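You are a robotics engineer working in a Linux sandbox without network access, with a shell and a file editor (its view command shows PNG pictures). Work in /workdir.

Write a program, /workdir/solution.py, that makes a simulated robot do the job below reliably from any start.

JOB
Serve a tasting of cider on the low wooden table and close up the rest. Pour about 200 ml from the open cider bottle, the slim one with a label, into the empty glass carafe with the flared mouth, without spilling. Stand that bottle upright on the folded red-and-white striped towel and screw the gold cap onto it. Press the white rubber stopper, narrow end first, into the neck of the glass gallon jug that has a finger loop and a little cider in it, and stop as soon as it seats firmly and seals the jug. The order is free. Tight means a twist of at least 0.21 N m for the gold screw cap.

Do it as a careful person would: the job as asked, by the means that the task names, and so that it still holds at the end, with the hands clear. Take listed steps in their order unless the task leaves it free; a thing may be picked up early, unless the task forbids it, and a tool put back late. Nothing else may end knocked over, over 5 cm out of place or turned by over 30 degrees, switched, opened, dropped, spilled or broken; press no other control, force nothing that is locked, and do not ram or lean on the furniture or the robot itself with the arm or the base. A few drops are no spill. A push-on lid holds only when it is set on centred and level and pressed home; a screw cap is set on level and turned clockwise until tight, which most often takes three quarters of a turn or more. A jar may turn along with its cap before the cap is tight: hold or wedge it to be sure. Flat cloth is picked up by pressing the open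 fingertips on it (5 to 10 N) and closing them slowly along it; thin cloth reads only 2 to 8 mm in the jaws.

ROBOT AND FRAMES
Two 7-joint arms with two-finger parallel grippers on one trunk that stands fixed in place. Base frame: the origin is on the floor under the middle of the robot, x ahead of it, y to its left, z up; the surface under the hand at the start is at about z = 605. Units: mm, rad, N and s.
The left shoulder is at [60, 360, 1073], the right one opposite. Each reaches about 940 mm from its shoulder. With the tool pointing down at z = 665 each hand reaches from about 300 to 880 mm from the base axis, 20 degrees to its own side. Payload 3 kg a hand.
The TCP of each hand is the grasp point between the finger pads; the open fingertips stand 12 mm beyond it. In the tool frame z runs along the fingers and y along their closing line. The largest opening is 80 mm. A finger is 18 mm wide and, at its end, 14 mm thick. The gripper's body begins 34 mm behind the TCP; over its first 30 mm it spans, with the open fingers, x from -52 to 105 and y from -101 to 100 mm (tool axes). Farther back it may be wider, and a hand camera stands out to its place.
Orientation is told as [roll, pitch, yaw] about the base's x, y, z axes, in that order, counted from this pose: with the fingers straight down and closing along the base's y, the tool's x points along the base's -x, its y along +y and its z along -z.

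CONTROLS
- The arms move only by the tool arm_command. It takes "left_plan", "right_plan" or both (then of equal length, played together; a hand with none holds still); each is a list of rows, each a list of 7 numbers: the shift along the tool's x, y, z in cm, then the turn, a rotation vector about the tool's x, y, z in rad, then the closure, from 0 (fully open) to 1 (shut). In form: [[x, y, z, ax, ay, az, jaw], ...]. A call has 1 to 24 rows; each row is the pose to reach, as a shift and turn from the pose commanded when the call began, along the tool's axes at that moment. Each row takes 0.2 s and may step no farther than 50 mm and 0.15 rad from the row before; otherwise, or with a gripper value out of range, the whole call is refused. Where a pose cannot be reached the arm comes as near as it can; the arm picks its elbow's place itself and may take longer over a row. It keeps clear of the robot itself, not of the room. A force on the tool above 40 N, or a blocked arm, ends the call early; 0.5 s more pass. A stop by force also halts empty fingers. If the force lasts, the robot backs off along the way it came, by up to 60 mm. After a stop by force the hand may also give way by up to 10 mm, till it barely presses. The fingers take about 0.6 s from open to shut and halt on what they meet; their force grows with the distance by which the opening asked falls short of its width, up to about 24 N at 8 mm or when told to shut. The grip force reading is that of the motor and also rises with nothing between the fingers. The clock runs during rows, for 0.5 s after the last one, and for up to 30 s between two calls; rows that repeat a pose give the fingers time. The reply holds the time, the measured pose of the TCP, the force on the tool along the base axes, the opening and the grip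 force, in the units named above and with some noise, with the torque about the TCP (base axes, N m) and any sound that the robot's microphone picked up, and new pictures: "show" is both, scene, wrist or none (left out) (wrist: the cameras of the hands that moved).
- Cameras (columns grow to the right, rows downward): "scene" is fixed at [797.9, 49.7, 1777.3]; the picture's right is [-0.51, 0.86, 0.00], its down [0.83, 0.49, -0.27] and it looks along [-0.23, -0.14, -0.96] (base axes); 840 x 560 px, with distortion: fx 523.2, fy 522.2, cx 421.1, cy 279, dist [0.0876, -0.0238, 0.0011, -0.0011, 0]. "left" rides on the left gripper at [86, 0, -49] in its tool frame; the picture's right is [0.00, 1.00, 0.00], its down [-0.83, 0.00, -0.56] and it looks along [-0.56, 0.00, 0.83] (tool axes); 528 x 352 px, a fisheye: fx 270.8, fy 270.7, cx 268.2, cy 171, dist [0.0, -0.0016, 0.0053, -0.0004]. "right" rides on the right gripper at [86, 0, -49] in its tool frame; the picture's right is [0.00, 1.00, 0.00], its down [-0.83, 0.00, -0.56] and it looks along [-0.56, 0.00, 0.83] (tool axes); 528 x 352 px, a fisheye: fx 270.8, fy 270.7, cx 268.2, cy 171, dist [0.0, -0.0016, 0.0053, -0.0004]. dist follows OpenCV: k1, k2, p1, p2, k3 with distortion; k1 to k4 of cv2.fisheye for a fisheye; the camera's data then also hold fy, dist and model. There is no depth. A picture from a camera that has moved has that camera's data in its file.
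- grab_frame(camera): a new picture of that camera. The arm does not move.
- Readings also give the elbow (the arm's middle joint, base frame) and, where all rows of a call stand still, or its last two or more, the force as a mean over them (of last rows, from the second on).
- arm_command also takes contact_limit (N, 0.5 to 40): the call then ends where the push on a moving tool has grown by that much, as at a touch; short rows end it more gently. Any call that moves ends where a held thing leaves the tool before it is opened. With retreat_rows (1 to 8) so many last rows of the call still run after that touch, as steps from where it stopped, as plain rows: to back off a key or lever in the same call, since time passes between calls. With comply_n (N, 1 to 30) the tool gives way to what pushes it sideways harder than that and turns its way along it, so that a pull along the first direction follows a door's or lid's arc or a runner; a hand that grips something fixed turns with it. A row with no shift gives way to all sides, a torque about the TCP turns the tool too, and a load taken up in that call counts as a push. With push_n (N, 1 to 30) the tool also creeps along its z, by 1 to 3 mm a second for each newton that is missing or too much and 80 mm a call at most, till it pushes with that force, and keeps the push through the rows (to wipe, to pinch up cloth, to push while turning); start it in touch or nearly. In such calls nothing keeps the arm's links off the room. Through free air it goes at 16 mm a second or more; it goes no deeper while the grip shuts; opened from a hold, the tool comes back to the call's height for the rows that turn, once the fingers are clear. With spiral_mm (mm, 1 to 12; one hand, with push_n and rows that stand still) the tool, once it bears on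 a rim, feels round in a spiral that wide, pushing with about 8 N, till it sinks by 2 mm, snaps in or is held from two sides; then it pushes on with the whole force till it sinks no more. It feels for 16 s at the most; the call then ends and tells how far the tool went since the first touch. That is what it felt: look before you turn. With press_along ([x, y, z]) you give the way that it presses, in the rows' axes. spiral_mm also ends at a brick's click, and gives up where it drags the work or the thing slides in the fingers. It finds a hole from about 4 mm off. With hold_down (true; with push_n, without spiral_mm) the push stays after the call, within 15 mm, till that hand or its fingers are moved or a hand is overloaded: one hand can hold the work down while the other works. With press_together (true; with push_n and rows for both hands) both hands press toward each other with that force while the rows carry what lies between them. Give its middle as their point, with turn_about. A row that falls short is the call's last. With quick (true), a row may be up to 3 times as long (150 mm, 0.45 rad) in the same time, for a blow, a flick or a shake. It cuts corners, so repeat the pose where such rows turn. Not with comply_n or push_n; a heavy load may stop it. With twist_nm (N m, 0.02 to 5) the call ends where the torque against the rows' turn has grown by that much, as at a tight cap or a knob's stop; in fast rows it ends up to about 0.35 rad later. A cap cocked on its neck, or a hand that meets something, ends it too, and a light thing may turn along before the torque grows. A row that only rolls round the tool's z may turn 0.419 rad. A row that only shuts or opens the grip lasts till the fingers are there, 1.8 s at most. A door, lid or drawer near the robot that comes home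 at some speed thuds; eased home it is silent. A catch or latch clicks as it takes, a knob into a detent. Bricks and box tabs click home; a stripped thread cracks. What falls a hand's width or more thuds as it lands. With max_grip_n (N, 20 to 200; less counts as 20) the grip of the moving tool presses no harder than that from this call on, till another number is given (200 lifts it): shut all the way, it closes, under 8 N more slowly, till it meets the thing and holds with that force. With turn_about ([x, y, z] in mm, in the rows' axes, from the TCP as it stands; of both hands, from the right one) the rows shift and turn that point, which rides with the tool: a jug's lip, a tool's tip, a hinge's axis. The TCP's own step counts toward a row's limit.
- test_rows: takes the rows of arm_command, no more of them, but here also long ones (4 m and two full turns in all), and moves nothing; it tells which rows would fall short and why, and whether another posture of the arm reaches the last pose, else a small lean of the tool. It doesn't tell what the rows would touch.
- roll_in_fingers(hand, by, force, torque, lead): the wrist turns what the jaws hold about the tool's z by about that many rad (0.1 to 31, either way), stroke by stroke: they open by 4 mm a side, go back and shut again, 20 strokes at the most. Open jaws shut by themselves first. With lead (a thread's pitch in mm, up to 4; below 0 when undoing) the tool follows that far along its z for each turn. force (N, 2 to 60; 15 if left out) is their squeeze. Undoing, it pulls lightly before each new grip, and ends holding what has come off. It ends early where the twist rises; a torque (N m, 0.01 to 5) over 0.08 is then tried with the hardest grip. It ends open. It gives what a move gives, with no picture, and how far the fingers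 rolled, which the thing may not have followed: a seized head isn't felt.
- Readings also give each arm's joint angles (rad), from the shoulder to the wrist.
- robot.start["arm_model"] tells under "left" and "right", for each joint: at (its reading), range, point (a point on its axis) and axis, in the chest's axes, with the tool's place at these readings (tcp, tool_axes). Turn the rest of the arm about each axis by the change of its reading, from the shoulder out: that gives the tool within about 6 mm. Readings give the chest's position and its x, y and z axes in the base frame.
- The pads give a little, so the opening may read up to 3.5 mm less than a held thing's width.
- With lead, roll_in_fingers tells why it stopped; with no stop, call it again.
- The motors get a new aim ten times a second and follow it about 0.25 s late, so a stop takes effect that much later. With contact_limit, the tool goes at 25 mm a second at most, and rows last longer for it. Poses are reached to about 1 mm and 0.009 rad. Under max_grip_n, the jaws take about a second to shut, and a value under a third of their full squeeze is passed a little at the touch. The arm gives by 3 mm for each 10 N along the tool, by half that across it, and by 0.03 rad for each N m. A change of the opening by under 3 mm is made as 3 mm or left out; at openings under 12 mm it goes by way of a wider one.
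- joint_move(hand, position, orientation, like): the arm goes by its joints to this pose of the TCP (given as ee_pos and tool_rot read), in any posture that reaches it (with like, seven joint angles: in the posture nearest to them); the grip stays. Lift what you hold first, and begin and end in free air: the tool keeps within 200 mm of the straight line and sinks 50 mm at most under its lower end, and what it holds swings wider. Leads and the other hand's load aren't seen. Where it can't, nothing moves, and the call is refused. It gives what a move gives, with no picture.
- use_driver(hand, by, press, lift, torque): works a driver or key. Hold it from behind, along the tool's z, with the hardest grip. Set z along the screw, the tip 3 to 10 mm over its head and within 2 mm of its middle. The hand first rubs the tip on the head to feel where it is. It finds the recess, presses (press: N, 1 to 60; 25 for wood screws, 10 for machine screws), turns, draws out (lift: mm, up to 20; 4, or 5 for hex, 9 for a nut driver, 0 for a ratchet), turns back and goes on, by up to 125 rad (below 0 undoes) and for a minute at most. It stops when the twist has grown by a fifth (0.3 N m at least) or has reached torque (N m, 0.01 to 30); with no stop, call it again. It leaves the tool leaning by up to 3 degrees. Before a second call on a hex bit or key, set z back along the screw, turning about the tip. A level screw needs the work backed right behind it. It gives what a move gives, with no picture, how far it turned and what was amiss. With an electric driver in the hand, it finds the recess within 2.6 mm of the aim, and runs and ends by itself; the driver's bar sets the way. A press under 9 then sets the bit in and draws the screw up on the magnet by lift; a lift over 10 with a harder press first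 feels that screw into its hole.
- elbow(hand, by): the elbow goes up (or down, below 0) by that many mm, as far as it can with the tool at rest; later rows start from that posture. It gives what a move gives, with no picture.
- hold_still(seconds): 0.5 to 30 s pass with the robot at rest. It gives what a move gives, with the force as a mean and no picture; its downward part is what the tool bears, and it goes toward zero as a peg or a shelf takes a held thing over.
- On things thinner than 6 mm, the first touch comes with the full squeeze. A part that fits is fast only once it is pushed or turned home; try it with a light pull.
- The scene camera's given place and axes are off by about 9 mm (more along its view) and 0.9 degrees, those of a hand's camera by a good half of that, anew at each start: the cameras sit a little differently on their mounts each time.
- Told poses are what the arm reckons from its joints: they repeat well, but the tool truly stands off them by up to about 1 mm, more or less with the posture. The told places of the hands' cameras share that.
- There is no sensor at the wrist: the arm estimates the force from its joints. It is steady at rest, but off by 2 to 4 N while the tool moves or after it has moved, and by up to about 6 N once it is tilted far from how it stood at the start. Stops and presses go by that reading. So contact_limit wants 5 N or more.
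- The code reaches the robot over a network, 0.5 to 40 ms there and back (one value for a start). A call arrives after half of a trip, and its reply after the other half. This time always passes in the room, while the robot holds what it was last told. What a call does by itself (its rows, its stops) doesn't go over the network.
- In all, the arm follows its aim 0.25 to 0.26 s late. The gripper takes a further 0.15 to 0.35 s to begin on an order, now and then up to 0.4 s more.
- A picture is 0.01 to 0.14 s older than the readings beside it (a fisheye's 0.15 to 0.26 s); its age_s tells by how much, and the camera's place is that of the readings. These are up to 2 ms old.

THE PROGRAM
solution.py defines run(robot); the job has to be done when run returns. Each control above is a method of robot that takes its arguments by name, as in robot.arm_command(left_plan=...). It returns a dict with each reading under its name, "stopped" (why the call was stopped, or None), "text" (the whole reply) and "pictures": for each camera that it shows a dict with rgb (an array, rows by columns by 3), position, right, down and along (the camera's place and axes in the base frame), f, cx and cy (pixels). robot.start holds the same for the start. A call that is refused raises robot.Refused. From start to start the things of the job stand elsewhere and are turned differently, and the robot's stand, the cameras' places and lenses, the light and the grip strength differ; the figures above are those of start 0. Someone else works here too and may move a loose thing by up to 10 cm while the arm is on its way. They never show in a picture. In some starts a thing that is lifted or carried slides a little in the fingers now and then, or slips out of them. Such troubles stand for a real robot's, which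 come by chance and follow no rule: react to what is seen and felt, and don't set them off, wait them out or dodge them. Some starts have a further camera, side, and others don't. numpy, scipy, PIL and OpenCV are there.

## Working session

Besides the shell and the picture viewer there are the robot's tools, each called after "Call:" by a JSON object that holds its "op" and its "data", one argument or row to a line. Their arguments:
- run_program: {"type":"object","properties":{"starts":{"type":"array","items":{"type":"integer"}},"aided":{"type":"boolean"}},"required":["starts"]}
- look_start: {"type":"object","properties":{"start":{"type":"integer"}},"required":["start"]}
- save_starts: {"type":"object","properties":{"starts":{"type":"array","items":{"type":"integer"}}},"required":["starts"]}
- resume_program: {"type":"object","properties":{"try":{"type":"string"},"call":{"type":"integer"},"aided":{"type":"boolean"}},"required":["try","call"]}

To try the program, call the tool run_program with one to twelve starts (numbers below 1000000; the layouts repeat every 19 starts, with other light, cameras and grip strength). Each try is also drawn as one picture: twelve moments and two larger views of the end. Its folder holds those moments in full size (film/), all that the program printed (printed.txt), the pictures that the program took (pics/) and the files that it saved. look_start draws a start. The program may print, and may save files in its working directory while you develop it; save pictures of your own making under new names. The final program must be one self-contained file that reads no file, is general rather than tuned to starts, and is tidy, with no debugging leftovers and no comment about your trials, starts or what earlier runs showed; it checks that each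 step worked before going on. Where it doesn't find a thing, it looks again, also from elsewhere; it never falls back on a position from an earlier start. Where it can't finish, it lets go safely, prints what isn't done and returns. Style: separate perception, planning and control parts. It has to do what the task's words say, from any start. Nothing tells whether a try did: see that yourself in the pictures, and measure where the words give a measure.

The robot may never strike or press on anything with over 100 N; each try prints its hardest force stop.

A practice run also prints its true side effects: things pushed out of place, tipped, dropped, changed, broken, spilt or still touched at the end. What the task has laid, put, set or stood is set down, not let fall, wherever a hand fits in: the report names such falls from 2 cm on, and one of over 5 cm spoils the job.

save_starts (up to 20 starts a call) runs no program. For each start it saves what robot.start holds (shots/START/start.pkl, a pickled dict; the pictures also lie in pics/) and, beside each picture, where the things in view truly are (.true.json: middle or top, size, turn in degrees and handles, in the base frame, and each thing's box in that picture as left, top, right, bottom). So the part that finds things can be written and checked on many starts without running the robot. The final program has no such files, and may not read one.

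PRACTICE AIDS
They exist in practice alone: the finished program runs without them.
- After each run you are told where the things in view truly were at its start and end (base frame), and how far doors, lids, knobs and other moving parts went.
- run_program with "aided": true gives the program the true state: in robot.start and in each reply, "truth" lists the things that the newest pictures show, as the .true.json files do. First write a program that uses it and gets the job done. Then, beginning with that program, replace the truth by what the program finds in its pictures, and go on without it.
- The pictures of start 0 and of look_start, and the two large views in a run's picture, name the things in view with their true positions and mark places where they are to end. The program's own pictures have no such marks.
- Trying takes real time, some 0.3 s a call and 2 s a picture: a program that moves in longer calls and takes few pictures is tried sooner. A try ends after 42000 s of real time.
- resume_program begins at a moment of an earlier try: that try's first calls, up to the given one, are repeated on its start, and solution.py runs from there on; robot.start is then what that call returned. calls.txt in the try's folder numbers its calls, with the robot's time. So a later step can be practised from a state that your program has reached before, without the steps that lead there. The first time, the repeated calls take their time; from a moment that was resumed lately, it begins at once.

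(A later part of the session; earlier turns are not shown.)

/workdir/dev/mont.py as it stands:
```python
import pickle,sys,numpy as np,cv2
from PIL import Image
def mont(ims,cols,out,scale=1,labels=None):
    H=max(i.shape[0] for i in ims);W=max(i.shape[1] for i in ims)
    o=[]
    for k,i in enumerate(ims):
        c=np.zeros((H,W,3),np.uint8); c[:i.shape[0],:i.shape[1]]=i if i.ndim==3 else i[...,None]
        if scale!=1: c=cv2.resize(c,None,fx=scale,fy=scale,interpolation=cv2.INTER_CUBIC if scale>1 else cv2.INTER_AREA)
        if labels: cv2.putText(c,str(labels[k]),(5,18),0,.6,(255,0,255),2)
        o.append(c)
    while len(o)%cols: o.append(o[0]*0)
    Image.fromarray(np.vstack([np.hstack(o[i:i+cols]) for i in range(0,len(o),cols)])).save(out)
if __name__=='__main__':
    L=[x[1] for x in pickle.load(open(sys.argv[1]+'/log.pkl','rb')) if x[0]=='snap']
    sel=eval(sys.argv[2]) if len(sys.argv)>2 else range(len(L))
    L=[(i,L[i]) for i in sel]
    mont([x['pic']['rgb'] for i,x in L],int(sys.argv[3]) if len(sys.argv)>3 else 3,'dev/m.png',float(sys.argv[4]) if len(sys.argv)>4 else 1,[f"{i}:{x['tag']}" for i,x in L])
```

View /workdir/runs/032_start302/film.png

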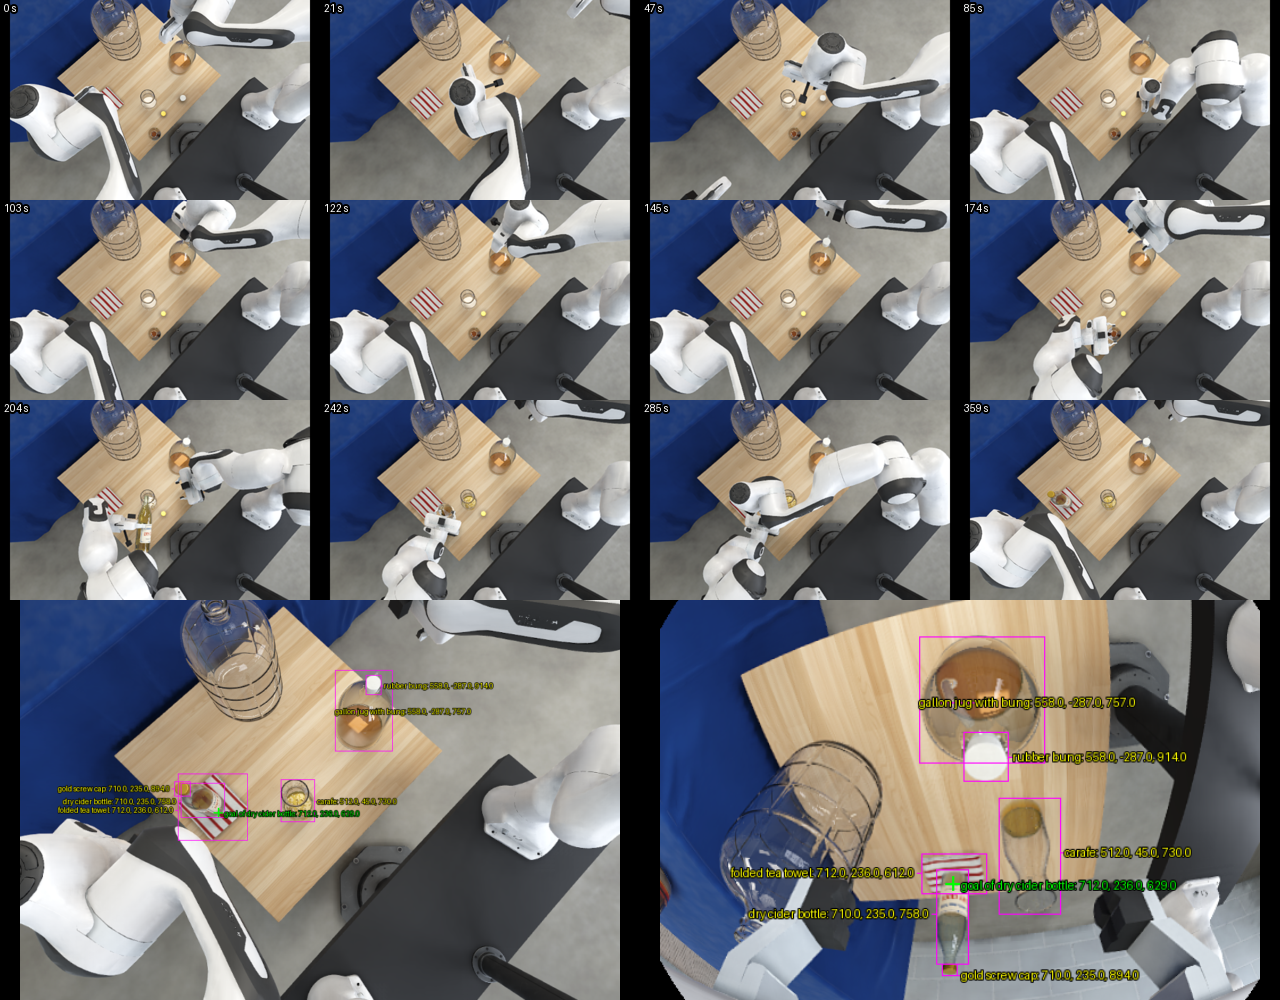

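View /workdir/runs/032_start303/film.png

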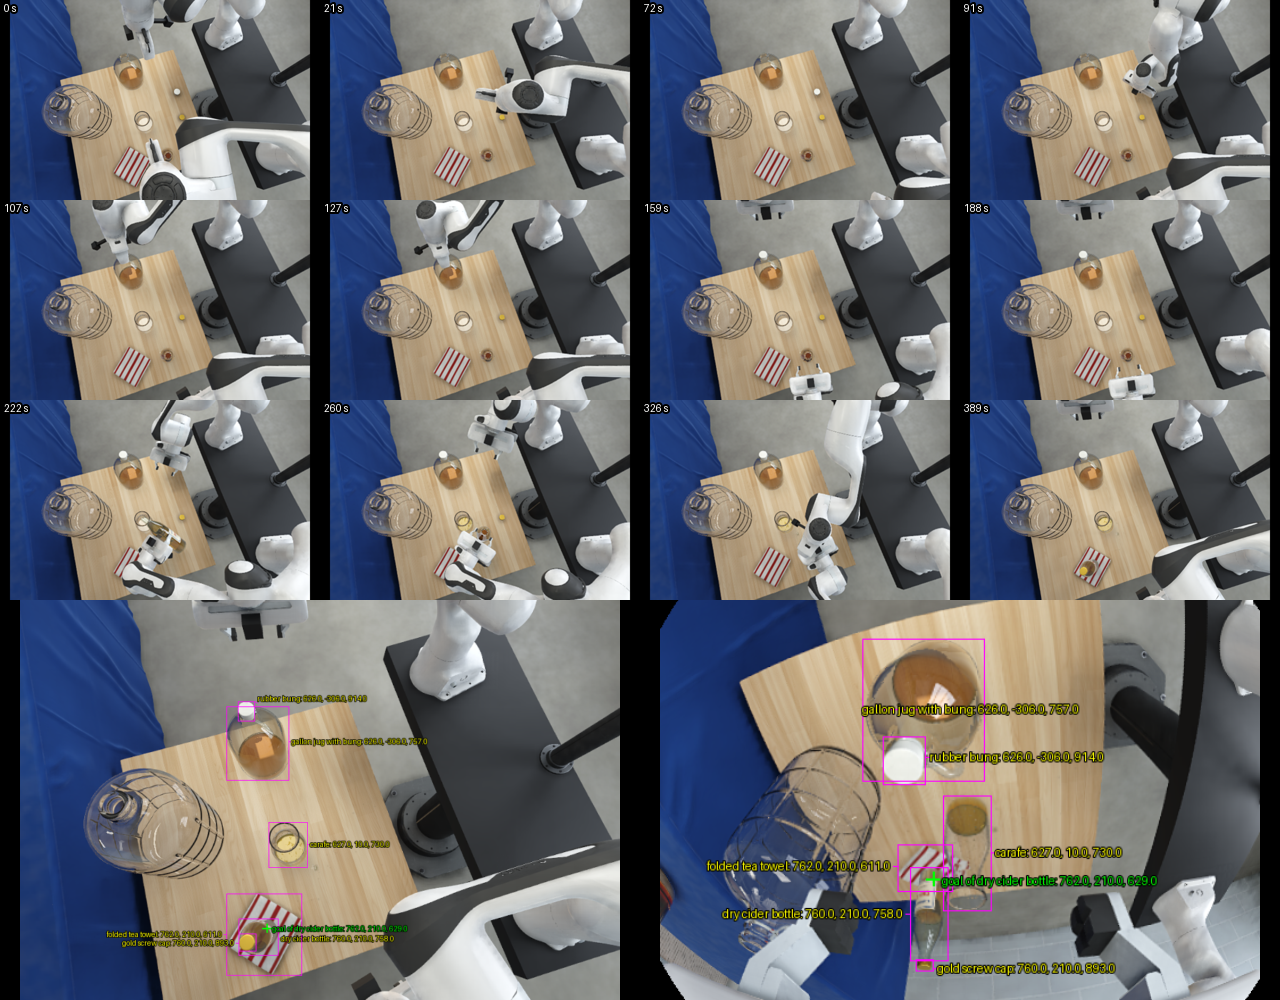

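```bash
cd /workdir && ls runs/032_start303/film && ls runs/032_start303/pics | grep png | tr '\n' ' ' && echo && ls runs/032_start302/pics | grep png | tr '\n' ' ' && cat runs/032_start303/pics/$(ls runs/032_start303/pics | grep json | sed -n 5p) && cat dev/lib.py
```

```text
00_0s.png
01_21s.png
02_72s.png
03_91s.png
04_107s.png
05_127s.png
06_159s.png
07_188s.png
08_222s.png
09_260s.png
10_326s.png
11_389s.png
000_left.png 000_right.png 000_scene.png 005_left.png 008_left.png 012_left.png 015_left.png 019_left.png 024_right.png 027_right.png 031_right.png 034_right.png 038_right.png 045_left.png 046_right.png 050_right.png 053_right.png 060_right.png 062_right.png 067_right.png 071_right.png 075_right.png 076_right.png 083_right.png 113_left.png 114_right.png 117_left.png 118_right.png 122_left.png 123_right.png 134_right.png 139_right.png 149_left.png 150_right.png 154_left.png 155_right.png 158_left.png 159_right.png 166_right.png 168_right.png 175_right.png 178_right.png 182_right.png 185_right.png 187_right.png 189_right.png 191_right.png 193_right.png 195_right.png 197_right.png 199_right.png 201_right.png 203_right.png 206_right.png 208_right.png 210_right.png 212_right.png 214_right.png 216_right.png 218_right.png 220_right.png 222_right.png 224_right.png 226_right.png 228_right.png 230_right.png 232_right.png 234_right.png 236_right.png 239_right.png 241_right.png 243_right.png 246_right.png 254_right.png 265_right.png 269_right.png 272_right.png 277_right.png 279_right.png 284_right.png 287_right.png 288_right.png 294_right.png 297_right.png 305_right.png 307_right.png 310_right.png 323_left.png 324_right.png 
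000_left.png 000_right.png 000_scene.png 005_left.png 008_left.png 012_left.png 015_left.png 019_left.png 024_right.png 027_right.png 031_right.png 034_right.png 038_right.png 045_left.png 046_right.png 050_right.png 053_right.png 062_right.png 064_right.png 069_right.png 073_right.png 077_right.png 078_right.png 085_right.png 087_right.png 121_left.png 122_right.png 126_left.png 127_right.png 130_left.png 131_right.png 138_right.png 140_right.png 147_right.png 151_right.png 154_right.png 157_right.png 159_right.png 162_right.png 164_right.png 166_right.png 168_right.png 170_right.png 172_right.png 174_right.png 176_right.png 178_right.png 180_right.png 182_right.png 184_right.png 187_right.png 189_right.png 191_right.png 193_right.png 195_right.png 197_right.png 199_right.png 201_right.png 203_right.png 205_right.png 207_right.png 209_right.png 211_right.png 215_right.png 223_right.png 238_right.png 241_right.png 244_right.png 252_right.png 254_right.png 259_right.png 263_right.png 264_right.png 270_right.png 272_right.png 280_right.png 282_right.png 285_right.png 298_left.png 299_right.png {"position": [599.4, 169.4, 1128.9], "right": [0.9779, -0.2039, 0.045], "down": [-0.2088, -0.9508, 0.2291], "along": [-0.004, -0.2335, -0.9724], "f": 270.8, "cx": 268.2, "cy": 171.0, "fy": 270.7, "dist": [0.0, -0.0016, 0.0053, -0.0004], "model": "fisheye", "age_s": 0.181}import sys,glob,pickle,json,time,os
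sys.path.insert(0,'/workdir/dev'); os.chdir('/workdir')
for _f in sorted(glob.glob('/workdir/src/[a-z]_*.py')): exec(compile(open(_f).read(),_f,'exec'))
from mont import mont
np.set_printoptions(precision=2,suppress=True,linewidth=200)
RUNS={s:(f'004_start{s}' if s in(2,4) else f'005_start{s}' if s<14 else f'006_start{s}') for s in range(19)}
def load(run): return [x[1] for x in pickle.load(open(f'runs/{run}/log.pkl','rb')) if x[0]=='snap']
START=pickle.load(open('shots/16/start.pkl','rb')); ARMS={h:Arm(START,h) for h in HANDS}
def truth(s):
    T={}
    for c in('scene','left','right'):
        for t in json.load(open(f'shots/{s}/pics/000_{c}.true.json'))['things']: T[t['name']]=np.array(t['centre'][:2])
    return dict(bottle=T['dry cider bottle'],carafe=T['carafe'],jug=T['gallon jug with bung'],towel=T['folded tea towel'])
def blockers(x):
    st=x['state']; h=x['cam']; out=[]
    for k in HANDS:
        X,r=ARMS[k].balls(np.array(st[k+'_joint angles'])); b=np.c_[X[0],r]; out.append(b[len(TOOL_BALLS):] if k==h else b)
    R=Rotation.from_euler('xyz',st[h+'_tool_rot']).as_matrix()@TOOL_DOWN
    return np.vstack(out+[placed(finger_balls(st[h+'_grip_width']),np.array(st[h+'_ee_pos']),R)])
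CAL=pickle.load(open('dev/cal.pkl','rb')) if os.path.exists('dev/cal.pkl') else {}
def mkview(x,s): return View(x['pic'],*CAL[s,x['cam']],blockers(x))
def views(s): return [mkview(x,s) for x in load(RUNS[s]) if x['tag'].startswith('sv')]
SHORT={'dry cider bottle':'bottle','folded tea towel':'towel','gallon jug with bung':'jug','gold screw cap':'cap','rubber bung':'stopper','receiving carboy':'carboy'}
def tr(x): return {SHORT.get(t['name'],t['name']):t for t in x['truth'] or []}
def pose(x,h='left'): st=x['state']; return np.array(st[h+'_ee_pos']),Rotation.from_euler('xyz',st[h+'_tool_rot']).as_matrix()@TOOL_DOWN
def xview(x,extra=NO_BALLS): return View(x['pic'],*x['cal'],np.vstack([blockers(x),extra]))
def draw(v,sh,foot,fr=np.eye(3),K=2,im=None,col=(255,0,255)):
    P,N,W=sh.outline(((v.eye-foot)@fr)[None]); P=P[0]@fr.T+foot; px=v.project(P)
    if im is None: im=cv2.resize(v.picture['rgb'],None,fx=K,fy=K,interpolation=cv2.INTER_CUBIC)
    for p,w,s in zip(px,W[0],v.shows(P,px)):
        if w>0 and np.abs(p).max()<1e4: cv2.circle(im,tuple(np.round((p+.5)*K-.5).astype(int)),1,col if s else (0,0,255),-1)
    return im
def label(im,t): im=np.ascontiguousarray(im); cv2.putText(im,t,(5,18),0,.6,(255,255,0),2); return im
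```

```bash
cd /workdir && ls -la src && cat src/j_steps.py | sed -n 1,420p
```

```text
total 124
drwxr-xr-x 2 agent agent  4096 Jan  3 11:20 .
drwxr-xr-x 9 agent agent  4096 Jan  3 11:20 ..
-rw-r--r-- 1 agent agent  3072 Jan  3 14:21 a_head.py
-rw-r--r-- 1 agent agent  5222 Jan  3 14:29 b_shapes.py
-rw-r--r-- 1 agent agent 24730 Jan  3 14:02 c_perception.py
-rw-r--r-- 1 agent agent 12975 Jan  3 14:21 d_plan.py
-rw-r--r-- 1 agent agent  7633 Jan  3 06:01 e_moves.py
-rw-r--r-- 1 agent agent  5683 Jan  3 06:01 f_control.py
-rw-r--r-- 1 agent agent 13354 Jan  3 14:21 g_cell.py
-rw-r--r-- 1 agent agent 11084 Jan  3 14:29 h_job.py
-rw-r--r-- 1 agent agent  6003 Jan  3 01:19 i_pour.py
-rw-r--r-- 1 agent agent  8189 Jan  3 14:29 j_steps.py
# ----------------------------------------------------------------------------------------------
# The steps of the job
# ----------------------------------------------------------------------------------------------

ATTEMPTS = 8
STOPPER_PROUD = 22.0      # of its top over the rim, when it lies loosely in the neck
FIRMEST_PRESS = 34.0
CAP_DEPTH = 10.0          # of its foot under the rim, when it rests on the thread
TIGHTENING = ((7.5, 0.3), (2.5, 0.27), (2.5, 0.24))       # (turn, twist) to try; each is over the 0.21 N m asked
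LEAST_TURN = 2.0          # a cap that jams before this sits askew


def press_stopper(cell, rim):
    """Press on the stopper with the shut fingertips, a millimetre at a time, till it snaps into its seat."""
    rig = cell.rig
    place, axes = rig.pose("right")
    top = at_height(place, rim + STOPPER_PROUD + FINGERTIPS), from_above(yaw_of(axes))
    rig.go("right", [raised(top, 15)])
    rig.grip("right", 0.0)
    felt = rig.glide("right", [raised(top, -10)], speed=7, contact_limit=5)
    for _ in range(40):
        if not felt or "snap" in rig.sounds or rig.force("right")[2] > FIRMEST_PRESS:
            break
        rig.rows("right", [[0, 0, 1, 0, 0, 0]])
    rig.go("right", [raised(top, 15)], within=10)
    rig.grip("right", FULL_OPENING)
    if not felt:
        raise cell.doubt("stopper", "the stopper was not felt in the neck")


def stopper_jug(cell):
    rig = cell.rig
    cell.stand_by("left")
    take_closure(cell, "stopper")
    rig.sounds = ""
    rim = set_on_mouth(cell, "stopper", "jug", 3)
    middle = cell.held("right").foot
    cell.let_go("right")
    rig.go("right", [holding_pose("stopper", at_height(middle, rim + 15), yaw_of(rig.pose("right")[1]))])
    for _ in range(2):
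        if "snap" not in rig.sounds:
            press_stopper(cell, rim)
    if "snap" not in rig.sounds:
        raise Hopeless("the stopper was pressed firmly but not heard to seat")


def access_for_capping(cell, foot, left_arm=NO_BALLS):
    """How well the right hand gets at the mouth of the bottle and at the cap, past the balls of the left arm.

    0 if the mouth is out of reach, 1 if both are within reach, and else the more the farther off the cap lies.
    """
    planner = cell.planner("right", other_balls=left_arm)
    planner.places = [entry for entry in planner.places if entry[0] != "bottle"] + [("bottle", foot)]
    if not len(plan_closing(planner, "cap", "bottle", foot, None, 2)[0]):
        return 0.0
    if "right" in cell.gripped or len(plan_descent(planner, "cap", holding_pose("cap", cell.foot("cap"), YAWS))):
        return 1.0
    return min(np.linalg.norm(cell.foot("cap") - foot) / 500, 0.9)


def capping_spots(cell):
    """The handiest places, on the towel or the bare table, at which the right hand can reach the bottle's mouth."""
    free = list(at_height(cell.free_spots(HANDY_SPOTS["left"], "bottle"), TABLE_Z))
    if "towel" in cell.places:
        free.insert(0, cell.foot("towel"))
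    spots = list(islice((spot for spot in free if access_for_capping(cell, spot)), SPOTS_TRIED))
    if not spots:
        raise NoWay("the right hand reaches no free place to cap the bottle")
    return spots


def stand_for_capping(cell):
    """Stand the bottle, still gripped, where it can be capped. Returns whether the cap can be fetched meanwhile."""
    spots = capping_spots(cell)

    def plan(planner, choices, hold):
        return plan_standing(planner, choices.take(slice(0, 3)), spots, hold, ("towel",))

    take_bottle(cell, plan)
    if not cell.carries("left") and access_for_capping(cell, cell.foot("bottle"), cell.body("left")) == 1:
        return True
    planner = ready_to_carry(cell)
    choices, route, feet = plan(planner, planner.staying(), cell.hold("left"))
    choices, accesses = planner.ranked(choices, np.linalg.norm(feet[:, :2] - HANDY_SPOTS["left"], axis=1) / 10), []
    for option, posture in zip(choices.option, choices.last):
        accesses.append(access_for_capping(cell, feet[option], planner.arm.body(posture)))
        if accesses[-1] == 1:
            break
    if not any(accesses):
        raise NoWay("there is no place to cap the bottle")
    stand_bottle(cell, pick(route, choices.option[np.argmax(accesses)]))
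    regrip_bottle(cell)
    return 1 in accesses


def square_cap(cell, rim):
    """If the cap has slid or tipped in the fingers, square it on the mouth by gripping it anew from two sides."""
    rig = cell.rig
    seat, yaw = at_height(cell.held("right").foot, rim - CAP_DEPTH), yaw_of(rig.pose("right")[1])
    if rig.miss("right", *holding_pose("cap", seat, yaw))[0] > LEAST_SLIDE:
        for across in (np.pi / 2, 0.0):
            rig.grip("right", GRIPS["cap"].width + 20)
            rig.go("right", [holding_pose("cap", seat, yaw + across)], within=1.0)
            rig.grip("right", 0.0)
        cell.check_hold("right")


def screw_tight(cell):
    """Turn the cap that rests on the mouth till it is tight; take it off again if it jams askew."""
    rig, turned = cell.rig, 0.0
    for angle, twist in TIGHTENING:
        stopped = rig.call("roll_in_fingers", hand="right", by=angle, force=20, torque=twist, lead=3)
        turned += rig.readings["fingers rolled"]
        if stopped:
            break
    if stopped and turned < LEAST_TURN:
        rig.call("roll_in_fingers", hand="right", by=-turned - 1.5, force=40, lead=-3)
        rig.grip("right", 0.0)
        raise Trouble("the cap jammed before it was home")
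    cell.let_go("right")
    if "torque" not in (stopped or ""):
        raise Hopeless("the cap did not come tight")


def cap_bottle(cell):
    if not stand_for_capping(cell):
        clear_left_hand(cell)
    take_closure(cell, "cap")
    if "left" not in cell.gripped:
        stand_for_capping(cell)
    rim = set_on_mouth(cell, "cap", "bottle", 2)
    square_cap(cell, rim)
    screw_tight(cell)


def stand_on_towel(cell):
    def plan(planner, choices, hold):
        return plan_standing(planner, choices, [cell.foot("towel")], hold, ("towel",), leaving=True)

    def on_towel():
        return "bottle" in cell.places and np.linalg.norm(cell.places["bottle"] - cell.place("towel")) < 25

    if not on_towel():
        take_bottle(cell, plan)
        planner = ready_to_carry(cell)
        choices, route, _ = plan(planner, planner.staying(), cell.hold("left"))
        if not len(choices):
            raise NoWay("there is no way to take the bottle to the towel")
        stand_bottle(cell, pick(route, choices.option[0]))
    clear_left_hand(cell)
    views = cell.review(*HANDS)
    cell.confirm(views, "bottle")
    cell.confirm(views, "towel", FARTHEST_MOVE)


def withdraw(cell):
    empty_hands(cell)
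    for hand in HANDS[::-1]:
        cell.stand_by(hand)


def attempt(cell, step):
    """Run a step, starting it afresh after any trouble. Returns the last trouble if it never worked."""
    trouble = None
    cell.steady.clear()
    for _ in range(ATTEMPTS):
        try:
            cell.regroup()
            if isinstance(trouble, NoWay):
                empty_hands(cell)
            step(cell)
            return None
        except Hopeless as final:
            return final
        except Trouble as latest:
            trouble = latest
            print(f"Starting afresh: {trouble}.")
    return trouble


def run(robot):
    cell = Workcell(robot)
    trouble = attempt(cell, Workcell.survey)
    if trouble:
        print(f"Not done: the whole job, as {trouble}.")
        return
    agenda = [("sealing the jug", stopper_jug), ("serving the tasting", Pour(cell).serve),
              ("capping the bottle", cap_bottle), ("standing the bottle on the towel", stand_on_towel),
              ("taking the hands clear", withdraw)]
    while agenda:
        aim, step = agenda.pop(0)
        trouble = attempt(cell, step)
        if not trouble:
            continue
        attempt(cell, empty_hands)
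        if step is stopper_jug and len(agenda) > 1 and not isinstance(trouble, Hopeless):
            print("Sealing the jug is put off till the bottle is out of the way.")
            agenda.insert(-1, (aim, step))
        else:
            print(f"Not done: {aim}, as {trouble}.")
```

```bash
cd /workdir && cat src/i_pour.py src/h_job.py
```

```text
# ----------------------------------------------------------------------------------------------
# Pouring
# ----------------------------------------------------------------------------------------------

SERVING, LEAST_SERVING, MOST_SERVING = 200.0, 184.0, 230.0
DRY_TILT = np.radians(68)         # nothing flows up to here
FIRST_TILT = np.radians(73)
AFTERFLOW = 1.1                   # s that cider keeps coming after the picture that ends the pour
FARTHEST_SLIDE = 35.0             # of the bottle in the fingers, for pouring


def trend(times, volumes):
    """The present volume and flow, from the last few noisy measurements."""
    if len(times) < 3:
        return np.mean(volumes), 0.0
    flow, volume = np.polyfit(np.subtract(times, times[-1]), volumes, 1)
    return volume, max(flow, 0.0)


def next_tilt_step(volume, flow):
    """Tilt briskly till cider shows, then make up for what flows out and ease off toward the end."""
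    if volume < 12:
        return np.radians(0.9)
    wanted = np.clip((SERVING - volume) / 4.5, 7.0, 16.0)
    return np.radians(np.clip(flow / 56 + 0.02 * (wanted - flow), -0.5, 0.6))


class Pour:
    """The left hand tilts the bottle while the right camera watches the carafe fill."""

    def __init__(self, cell):
        self.cell, self.rig = cell, cell.rig
        self.volume, self.empty_walls = 0.0, None
        self.tilt, self.flowing_tilt = 0.0, FIRST_TILT
        self.carafe = self.yaw = self.way = None

    def plan(self, planner, choices, hold):
        return plan_pour(planner, choices, self.carafe, hold)

    def tilt_to(self, tilt, spin=0.3):
        route = tilting_route(self.carafe, self.yaw, self.way, self.tilt, tilt, self.cell.hold("left"))
        stopped = self.rig.glide("left", route, speed=90, spin=spin)
        self.tilt = np.arccos(np.clip(-self.rig.pose("left")[1][2, 0], -1, 1)) if stopped else tilt
        if stopped:
            raise Trouble("the tilting bottle met something")

    def take_up_positions(self):
        """Choose how to tilt, post the right camera beside the carafe and return the bottle's route to it."""
        cell = self.cell
        planner, hold = ready_to_carry(cell), cell.hold("left")
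        choices, route, yaws, ways = self.plan(planner, planner.staying(), hold)
        plans = []
        for rank, option in enumerate(choices.option[:4]):
            tilting = tilting_route(self.carafe, yaws[option], ways[option], 0.0, LAST_TILT, hold)
            postures = planner.trace(pick(route, option) + tilting)
            watcher = cell.planner("right", other_balls=planner.arm.body(postures, planner.load))
            lookouts, cost, poses = plan_watch(watcher, self.carafe, yaws[option], planner.arm.body(postures[-3:]))
            if len(lookouts):
                price = cost[lookouts.option].min() - choices.merit()[rank]
                plans.append((price, option, watcher, lookouts, cost, poses))
        if not plans:
            raise NoWay("there is no way to tilt the bottle over the carafe and watch it")
        _, option, watcher, lookouts, cost, poses = min(plans, key=lambda plan: plan[0])
        self.yaw, self.way = yaws[option], ways[option]
        self.rig.go("right", pick([poses], cell.enter(watcher, "right", lookouts, cost)), within=10)
        return pick(route, option)

    def check_aim(self):
        """Check that the carafe is in place and how the bottle sits in the fingers. Returns the view."""
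        cell = self.cell
        view, = cell.review("right")
        cell.confirm([view], "carafe")
        cell.check_hold("left")
        slide = cell.bottle_slide(view) if self.tilt else 0.0
        if abs(slide) > LEAST_SLIDE:
            cell.slides["left"] += slide
        if cell.slides["left"] > FARTHEST_SLIDE:
            raise NoWay("the bottle has slid far in the fingers")
        return view

    def measure(self):
        view = self.cell.view("right")
        if "carafe" not in self.cell.steady and seems_moved([view], "carafe", self.cell.places):
            raise self.cell.doubt("carafe", "the carafe did not stay in place")
        return cider_in_carafe(carafe_walls(view, self.carafe), self.empty_walls)

    def fill(self):
        """Tilt on in small steps, holding the flow gentle, and tilt back just in time."""
        times, volumes, tilt = [], [], self.flowing_tilt
        while tilt < LAST_TILT:
            self.tilt_to(tilt)
            times.append(self.rig.readings["clock"])
            volumes.append(self.measure())
            self.volume, flow = trend(times[-7:], volumes[-7:])
            self.flowing_tilt = max(FIRST_TILT, tilt - np.radians(1.5))
            if self.volume + AFTERFLOW * flow + 3 >= SERVING:
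                break
            tilt += next_tilt_step(self.volume, flow)
        self.tilt_to(DRY_TILT, spin=0.4)
        self.rig.rest()
        self.volume = self.measure()
        if tilt >= LAST_TILT and self.volume < LEAST_SERVING:
            raise Hopeless(f"the bottle gave only about {self.volume:.0f} ml")

    def serve(self, cell):
        self.carafe = cell.place("carafe")
        take_bottle(cell, self.plan)
        route = self.take_up_positions()
        self.check_aim()
        carry_bottle(cell, route)
        try:
            for tilt in (TILT_OVER_MOUTH, DRY_TILT):
                self.check_aim()
                self.tilt_to(tilt)
            walls = carafe_walls(self.check_aim(), self.carafe)
            if self.empty_walls is None:
                self.empty_walls = walls
            self.volume = cider_in_carafe(walls, self.empty_walls)
            for _ in range(3):
                if self.volume < LEAST_SERVING:
                    self.fill()
        finally:
            if self.tilt and "left" in cell.gripped:
                self.tilt_to(0.0, spin=0.4)
        if not LEAST_SERVING <= self.volume <= MOST_SERVING:
            raise Hopeless(f"the carafe holds about {self.volume:.0f} ml")
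        print(f"The carafe holds about {self.volume:.0f} ml.")


# ----------------------------------------------------------------------------------------------
# Handling: the right hand works the closures from above, the left hand the bottle from the side
# ----------------------------------------------------------------------------------------------

CARRY = dict(speed=110.0, spin=0.45)
SEATED_DEPTHS = (5.0, 17.0)       # of a closure's foot under the rim
LEAST_SLIDE = 3.0                 # that is worth making up for
REGRIP_SLIDES = {"stopper": 5.0, "cap": 5.0, "bottle": 18.0}
CLINGING_LOAD = 6.0               # N; less than the bottle weighs
HANDY_SPOTS = {"left": np.array([540.0, 90.0]), "right": np.array([480.0, -120.0])}      # to set things down at
SPOTS_TRIED = 14


def clear_left_hand(cell):
    if "left" in cell.gripped:
        leave_bottle(cell)
    cell.stand_by("left")


def inspect_closure(cell, name):
    """Come down over the cap or the stopper and see how it rests. Returns that, and the hand's yaw and lean."""
    cell.rise("right")
    planner, (yaws, leans) = cell.planner("right"), combinations(YAWS, LEANS)
    axes = from_above(yaws, leans)

    def over(height):
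        return cell.foot(name) + (GRIPS[name].foot[2] + height) * UP

    option = cell.enter(planner, "right", plan_descent(planner, name, (over(0), axes)), 200.0 * (leans != 0))
    cell.review(*cell.free_hands())
    for height in (200, 70):
        cell.rig.go("right", [(over(height), axes[option])], within=4)
        view, = cell.review("right")
        cell.confirm([view], name)
        attitude = closure_attitude(view, name, cell.foot(name))
        cell.places[name] = attitude.middle[:2]
    return attitude, yaws[option], leans[option]


def grip_closure(cell, name, grasp, leeway):
    cell.rig.go("right", [raised(grasp, 35)], within=0.8)
    if cell.rig.glide("right", [grasp], speed=25, contact_limit=7) or not cell.take_hold("right", name, leeway):
        raise cell.doubt(name, f"the fingers missed the {name}")


def grip_awkward_closure(cell, name, attitude):
    """Grip it with a leaning hand, so as to set it down with more room around it, and upright if it is not."""
    cell.rise("right")
    clear_left_hand(cell)
    planner = cell.planner("right")
    grasps, leans, prices = moving_grasps(attitude)
    option = cell.enter(planner, "right", plan_descent(planner, name, grasps), prices)
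    cell.lean = leans[option]
    grip_closure(cell, name, pick([grasps], option)[0], 18.0)


def put_closure_down(cell):
    """Set the held closure down where the hand has the most ways to do so and to take it up again."""
    rig, name = cell.rig, cell.gripped["right"]
    cell.rise("right")
    planner, axes, plans = cell.planner("right"), from_above(YAWS, cell.lean or 0.0), []
    for spot in at_height(cell.free_spots(HANDY_SPOTS["right"], name, 140.0)[:SPOTS_TRIED:2], TABLE_Z + LOWEST_GRASP):
        down, up = (plan_descent(planner, name, (spot, each)) for each in (axes, from_above(YAWS)))
        plans.append((len(set(down.option)) * len(set(up.option)), down, spot))
    _, choices, spot = max(plans, key=lambda plan: plan[0])
    option = cell.enter(planner, "right", choices, RANDOM.uniform(0, 30, len(YAWS)))
    rig.go("right", [(at_height(spot, TABLE_Z + LIFT), axes[option])], within=4)
    rig.lower("right", TABLE_Z + 8)
    cell.let_go("right")
    cell.places[name] = spot[:2]
    rig.go("right", [raised(rig.pose("right"), LIFT)], within=10, speed=60)


def take_closure(cell, name):
    """Get the cap or the stopper into the hand, upright and well gripped."""
    for _ in range(6):
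        if "right" in cell.gripped:
            if cell.lean is None and cell.slides["right"] < REGRIP_SLIDES[name]:
                return
            put_closure_down(cell)
        attitude, yaw, lean = inspect_closure(cell, name)
        if attitude.tilt or lean:
            grip_awkward_closure(cell, name, attitude)
        else:
            cell.lean = None
            grip_closure(cell, name, holding_pose(name, cell.foot(name), yaw), 3.5)
        cell.lift("right")
    raise NoWay(f"the {name} could not be gripped well")


def find_rim(cell, name, vessel, looks):
    """Bring the held closure over the vessel and look at its mouth. Returns the rim's middle and the hand's yaw."""
    foot = cell.foot(vessel)
    cell.rise("right")
    planner = cell.planner("right")
    choices, above = plan_closing(planner, name, vessel, foot, cell.check_hold("right"), looks)
    option, views = cell.enter(planner, "right", choices), []
    for pose in pick(above, option):
        cell.rig.go("right", [pose], within=4, spin=0.7)
        views += cell.review("right")
    mouth = crossed_bearings(views, MOUTHS[vessel], foot[:2], foot[2])
    if mouth.score < FOUND:
        raise cell.doubt(vessel, f"the mouth of the {vessel} was not found")
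    return at_height(mouth.xy, foot[2] + SHAPES[vessel].height), YAWS[option]


def feel_for_mouth(rig):
    """Feel around with a closure that bears on a rim; come back if nothing is felt. Returns how far it sank."""
    place, axes = rig.pose("right")
    felt = rig.rows("right", np.zeros((5, 6)), push_n=8, spiral_mm=5)
    sunk = place[2] - rig.pose("right")[0][2]
    if not felt:
        rig.glide("right", [(place - sunk * UP, axes)], speed=10)
    return sunk


def set_on_mouth(cell, name, vessel, looks):
    """Lower the held closure till it rests in or on the vessel's mouth. Returns the rim's height."""
    rig = cell.rig
    rim, yaw = find_rim(cell, name, vessel, looks)
    hold, (least, most) = cell.check_hold("right"), SEATED_DEPTHS

    def depth():
        cell.check_hold("right")
        return rim[2] - cell.held("right").foot[2]

    rig.go("right", [holding_pose(name, rim + 10 * UP, yaw, hold)], within=0.6, speed=25, contact_limit=7)
    touched = rig.glide("right", [holding_pose(name, rim - (most + 3) * UP, yaw, hold)], speed=7, contact_limit=6)
    reached = depth()
    if touched and reached < least:
        reached = max(feel_for_mouth(rig), depth())
    if not touched or reached > most:
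        raise cell.doubt(vessel, f"the {name} went past the mouth of the {vessel}")
    if reached < least:
        raise NoWay(f"the {name} did not find the mouth of the {vessel}")
    return rim[2]


def take_bottle(cell, sequel):
    """Grip the bottle, unless the hand has it already, in a way for which sequel can plan what follows."""
    rig = cell.rig
    if "left" in cell.gripped:
        return
    cell.stand_by("right")
    cell.rise("left")
    planner, carrier = cell.planner("left"), cell.planner("left", lifting="bottle")
    grasps = plan_bottle_grasp(planner, cell.foot("bottle"))
    for first in range(0, min(len(grasps), 48), 8):
        choices = sequel(carrier, grasps.take(slice(first, first + 8)), GRIPS["bottle"].stance())[0]
        if len(choices):
            break
    else:
        raise NoWay("there is no way to take the bottle")
    cell.enter(planner, "left", choices)
    yaw = yaw_of(rig.pose("left")[1])

    def grasp():
        return holding_pose("bottle", cell.foot("bottle"), yaw)

    for height in (HOVER, 70, 0):
        rig.go("left", [raised(backed_off(grasp()), height)], within=3, speed=100)
        sighting = cell.confirm(cell.review(*HANDS), "bottle")
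        if sighting.score > FOUND:
            cell.places["bottle"] = sighting.xy
    rig.go("left", [backed_off(grasp())], within=0.8)
    if rig.glide("left", [grasp()], speed=25, contact_limit=7) or not cell.take_hold("left", "bottle"):
        rig.glide("left", [backed_off(grasp())], speed=60)
        raise cell.doubt("bottle", "the fingers missed the bottle")


def lower_bottle(cell):
    """Lower the carried bottle till it stands, however far it has slid."""
    floor = floor_under(cell.held("left").foot, cell.places)
    if not cell.rig.lower("left", floor + GRASP_HEIGHT - 25):
        raise Trouble("the bottle found nothing to stand on")
    cell.check_hold("left")
    foot = cell.held("left").foot
    cell.slides["left"] += foot[2] - floor
    cell.places["bottle"] = foot[:2]


def regrip_bottle(cell):
    """Let the standing bottle settle on its foot, and grip it again at the usual height."""
    rig = cell.rig
    cell.let_go("left")
    place, axes = rig.pose("left")
    usual = at_height(place, cell.foot("bottle")[2] + GRASP_HEIGHT)
    if abs(usual[2] - place[2]) > 4:
        rig.go("left", [(usual, axes)], speed=25)
    if not cell.take_hold("left", "bottle"):
        raise cell.doubt("bottle", "the fingers lost the bottle")


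def lift_off(cell):
    """Take the gripped bottle off the table. If it slips on the way up, stand it again and grip it anew."""
    for tries in range(4):
        if cell.lift("left") and (tries > 1 or cell.bottle_slide(cell.view("right")) < REGRIP_SLIDES["bottle"]):
            return
        lower_bottle(cell)
        regrip_bottle(cell)
    raise Trouble("the bottle keeps slipping in the fingers")


def ready_to_carry(cell):
    """Have the gripped bottle at carrying height and the other hand out of its way. Returns a planner for it."""
    cell.stand_by("right")
    if cell.carries("left"):
        cell.lift("left")
    else:
        lift_off(cell)
    cell.review("right")
    return cell.planner("left")


def carry_bottle(cell, route):
    cell.rig.go("left", route, within=10, **CARRY)
    cell.check_hold("left")


def stand_bottle(cell, route):
    """Carry the bottle along the route and lower it. If that is onto the towel, first see that it is still there."""
    carry_bottle(cell, route)
    if floor_under(cell.held("left").foot, cell.places) > TABLE_Z:
        cell.confirm(cell.review("right"), "towel", FARTHEST_MOVE)
    lower_bottle(cell)


def leave_bottle(cell):
    """Let go of the standing bottle and draw the hand back, once it is sure that the bottle does not come along."""
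    rig = cell.rig
    grasp = place, axes = rig.pose("left")
    eased = place - 16 * axes[:, 2] - 9 * UP, axes
    cell.let_go("left")
    for _ in range(3):
        rig.glide("left", [eased], speed=15)
        unloaded = rig.force("left")[2]
        rig.glide("left", [raised(eased, 19)], speed=40)
        if unloaded - rig.force("left")[2] < CLINGING_LOAD:
            break
        rig.glide("left", [grasp], speed=15)
        rig.grip("left", 0.0)
        rig.grip("left", FULL_OPENING)
    rig.go("left", [backed_off(grasp)], within=10, speed=60)
    cell.rise("left")


def put_bottle_down(cell):
    planner = ready_to_carry(cell)
    spots = at_height(cell.free_spots(cell.held("left").foot, "bottle")[:SPOTS_TRIED], TABLE_Z)
    choices, route, _ = plan_standing(planner, planner.staying(), spots, cell.hold("left"), leaving=True)
    if not len(choices):
        raise NoWay("there is no place to put the bottle down")
    stand_bottle(cell, pick(route, choices.option[0]))


def empty_hands(cell):
    """Set down whatever the hands hold, and let go of it."""
    if "right" in cell.gripped:
        put_closure_down(cell)
    if cell.carries("left"):
        put_bottle_down(cell)
    if "left" in cell.gripped:
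        leave_bottle(cell)
```

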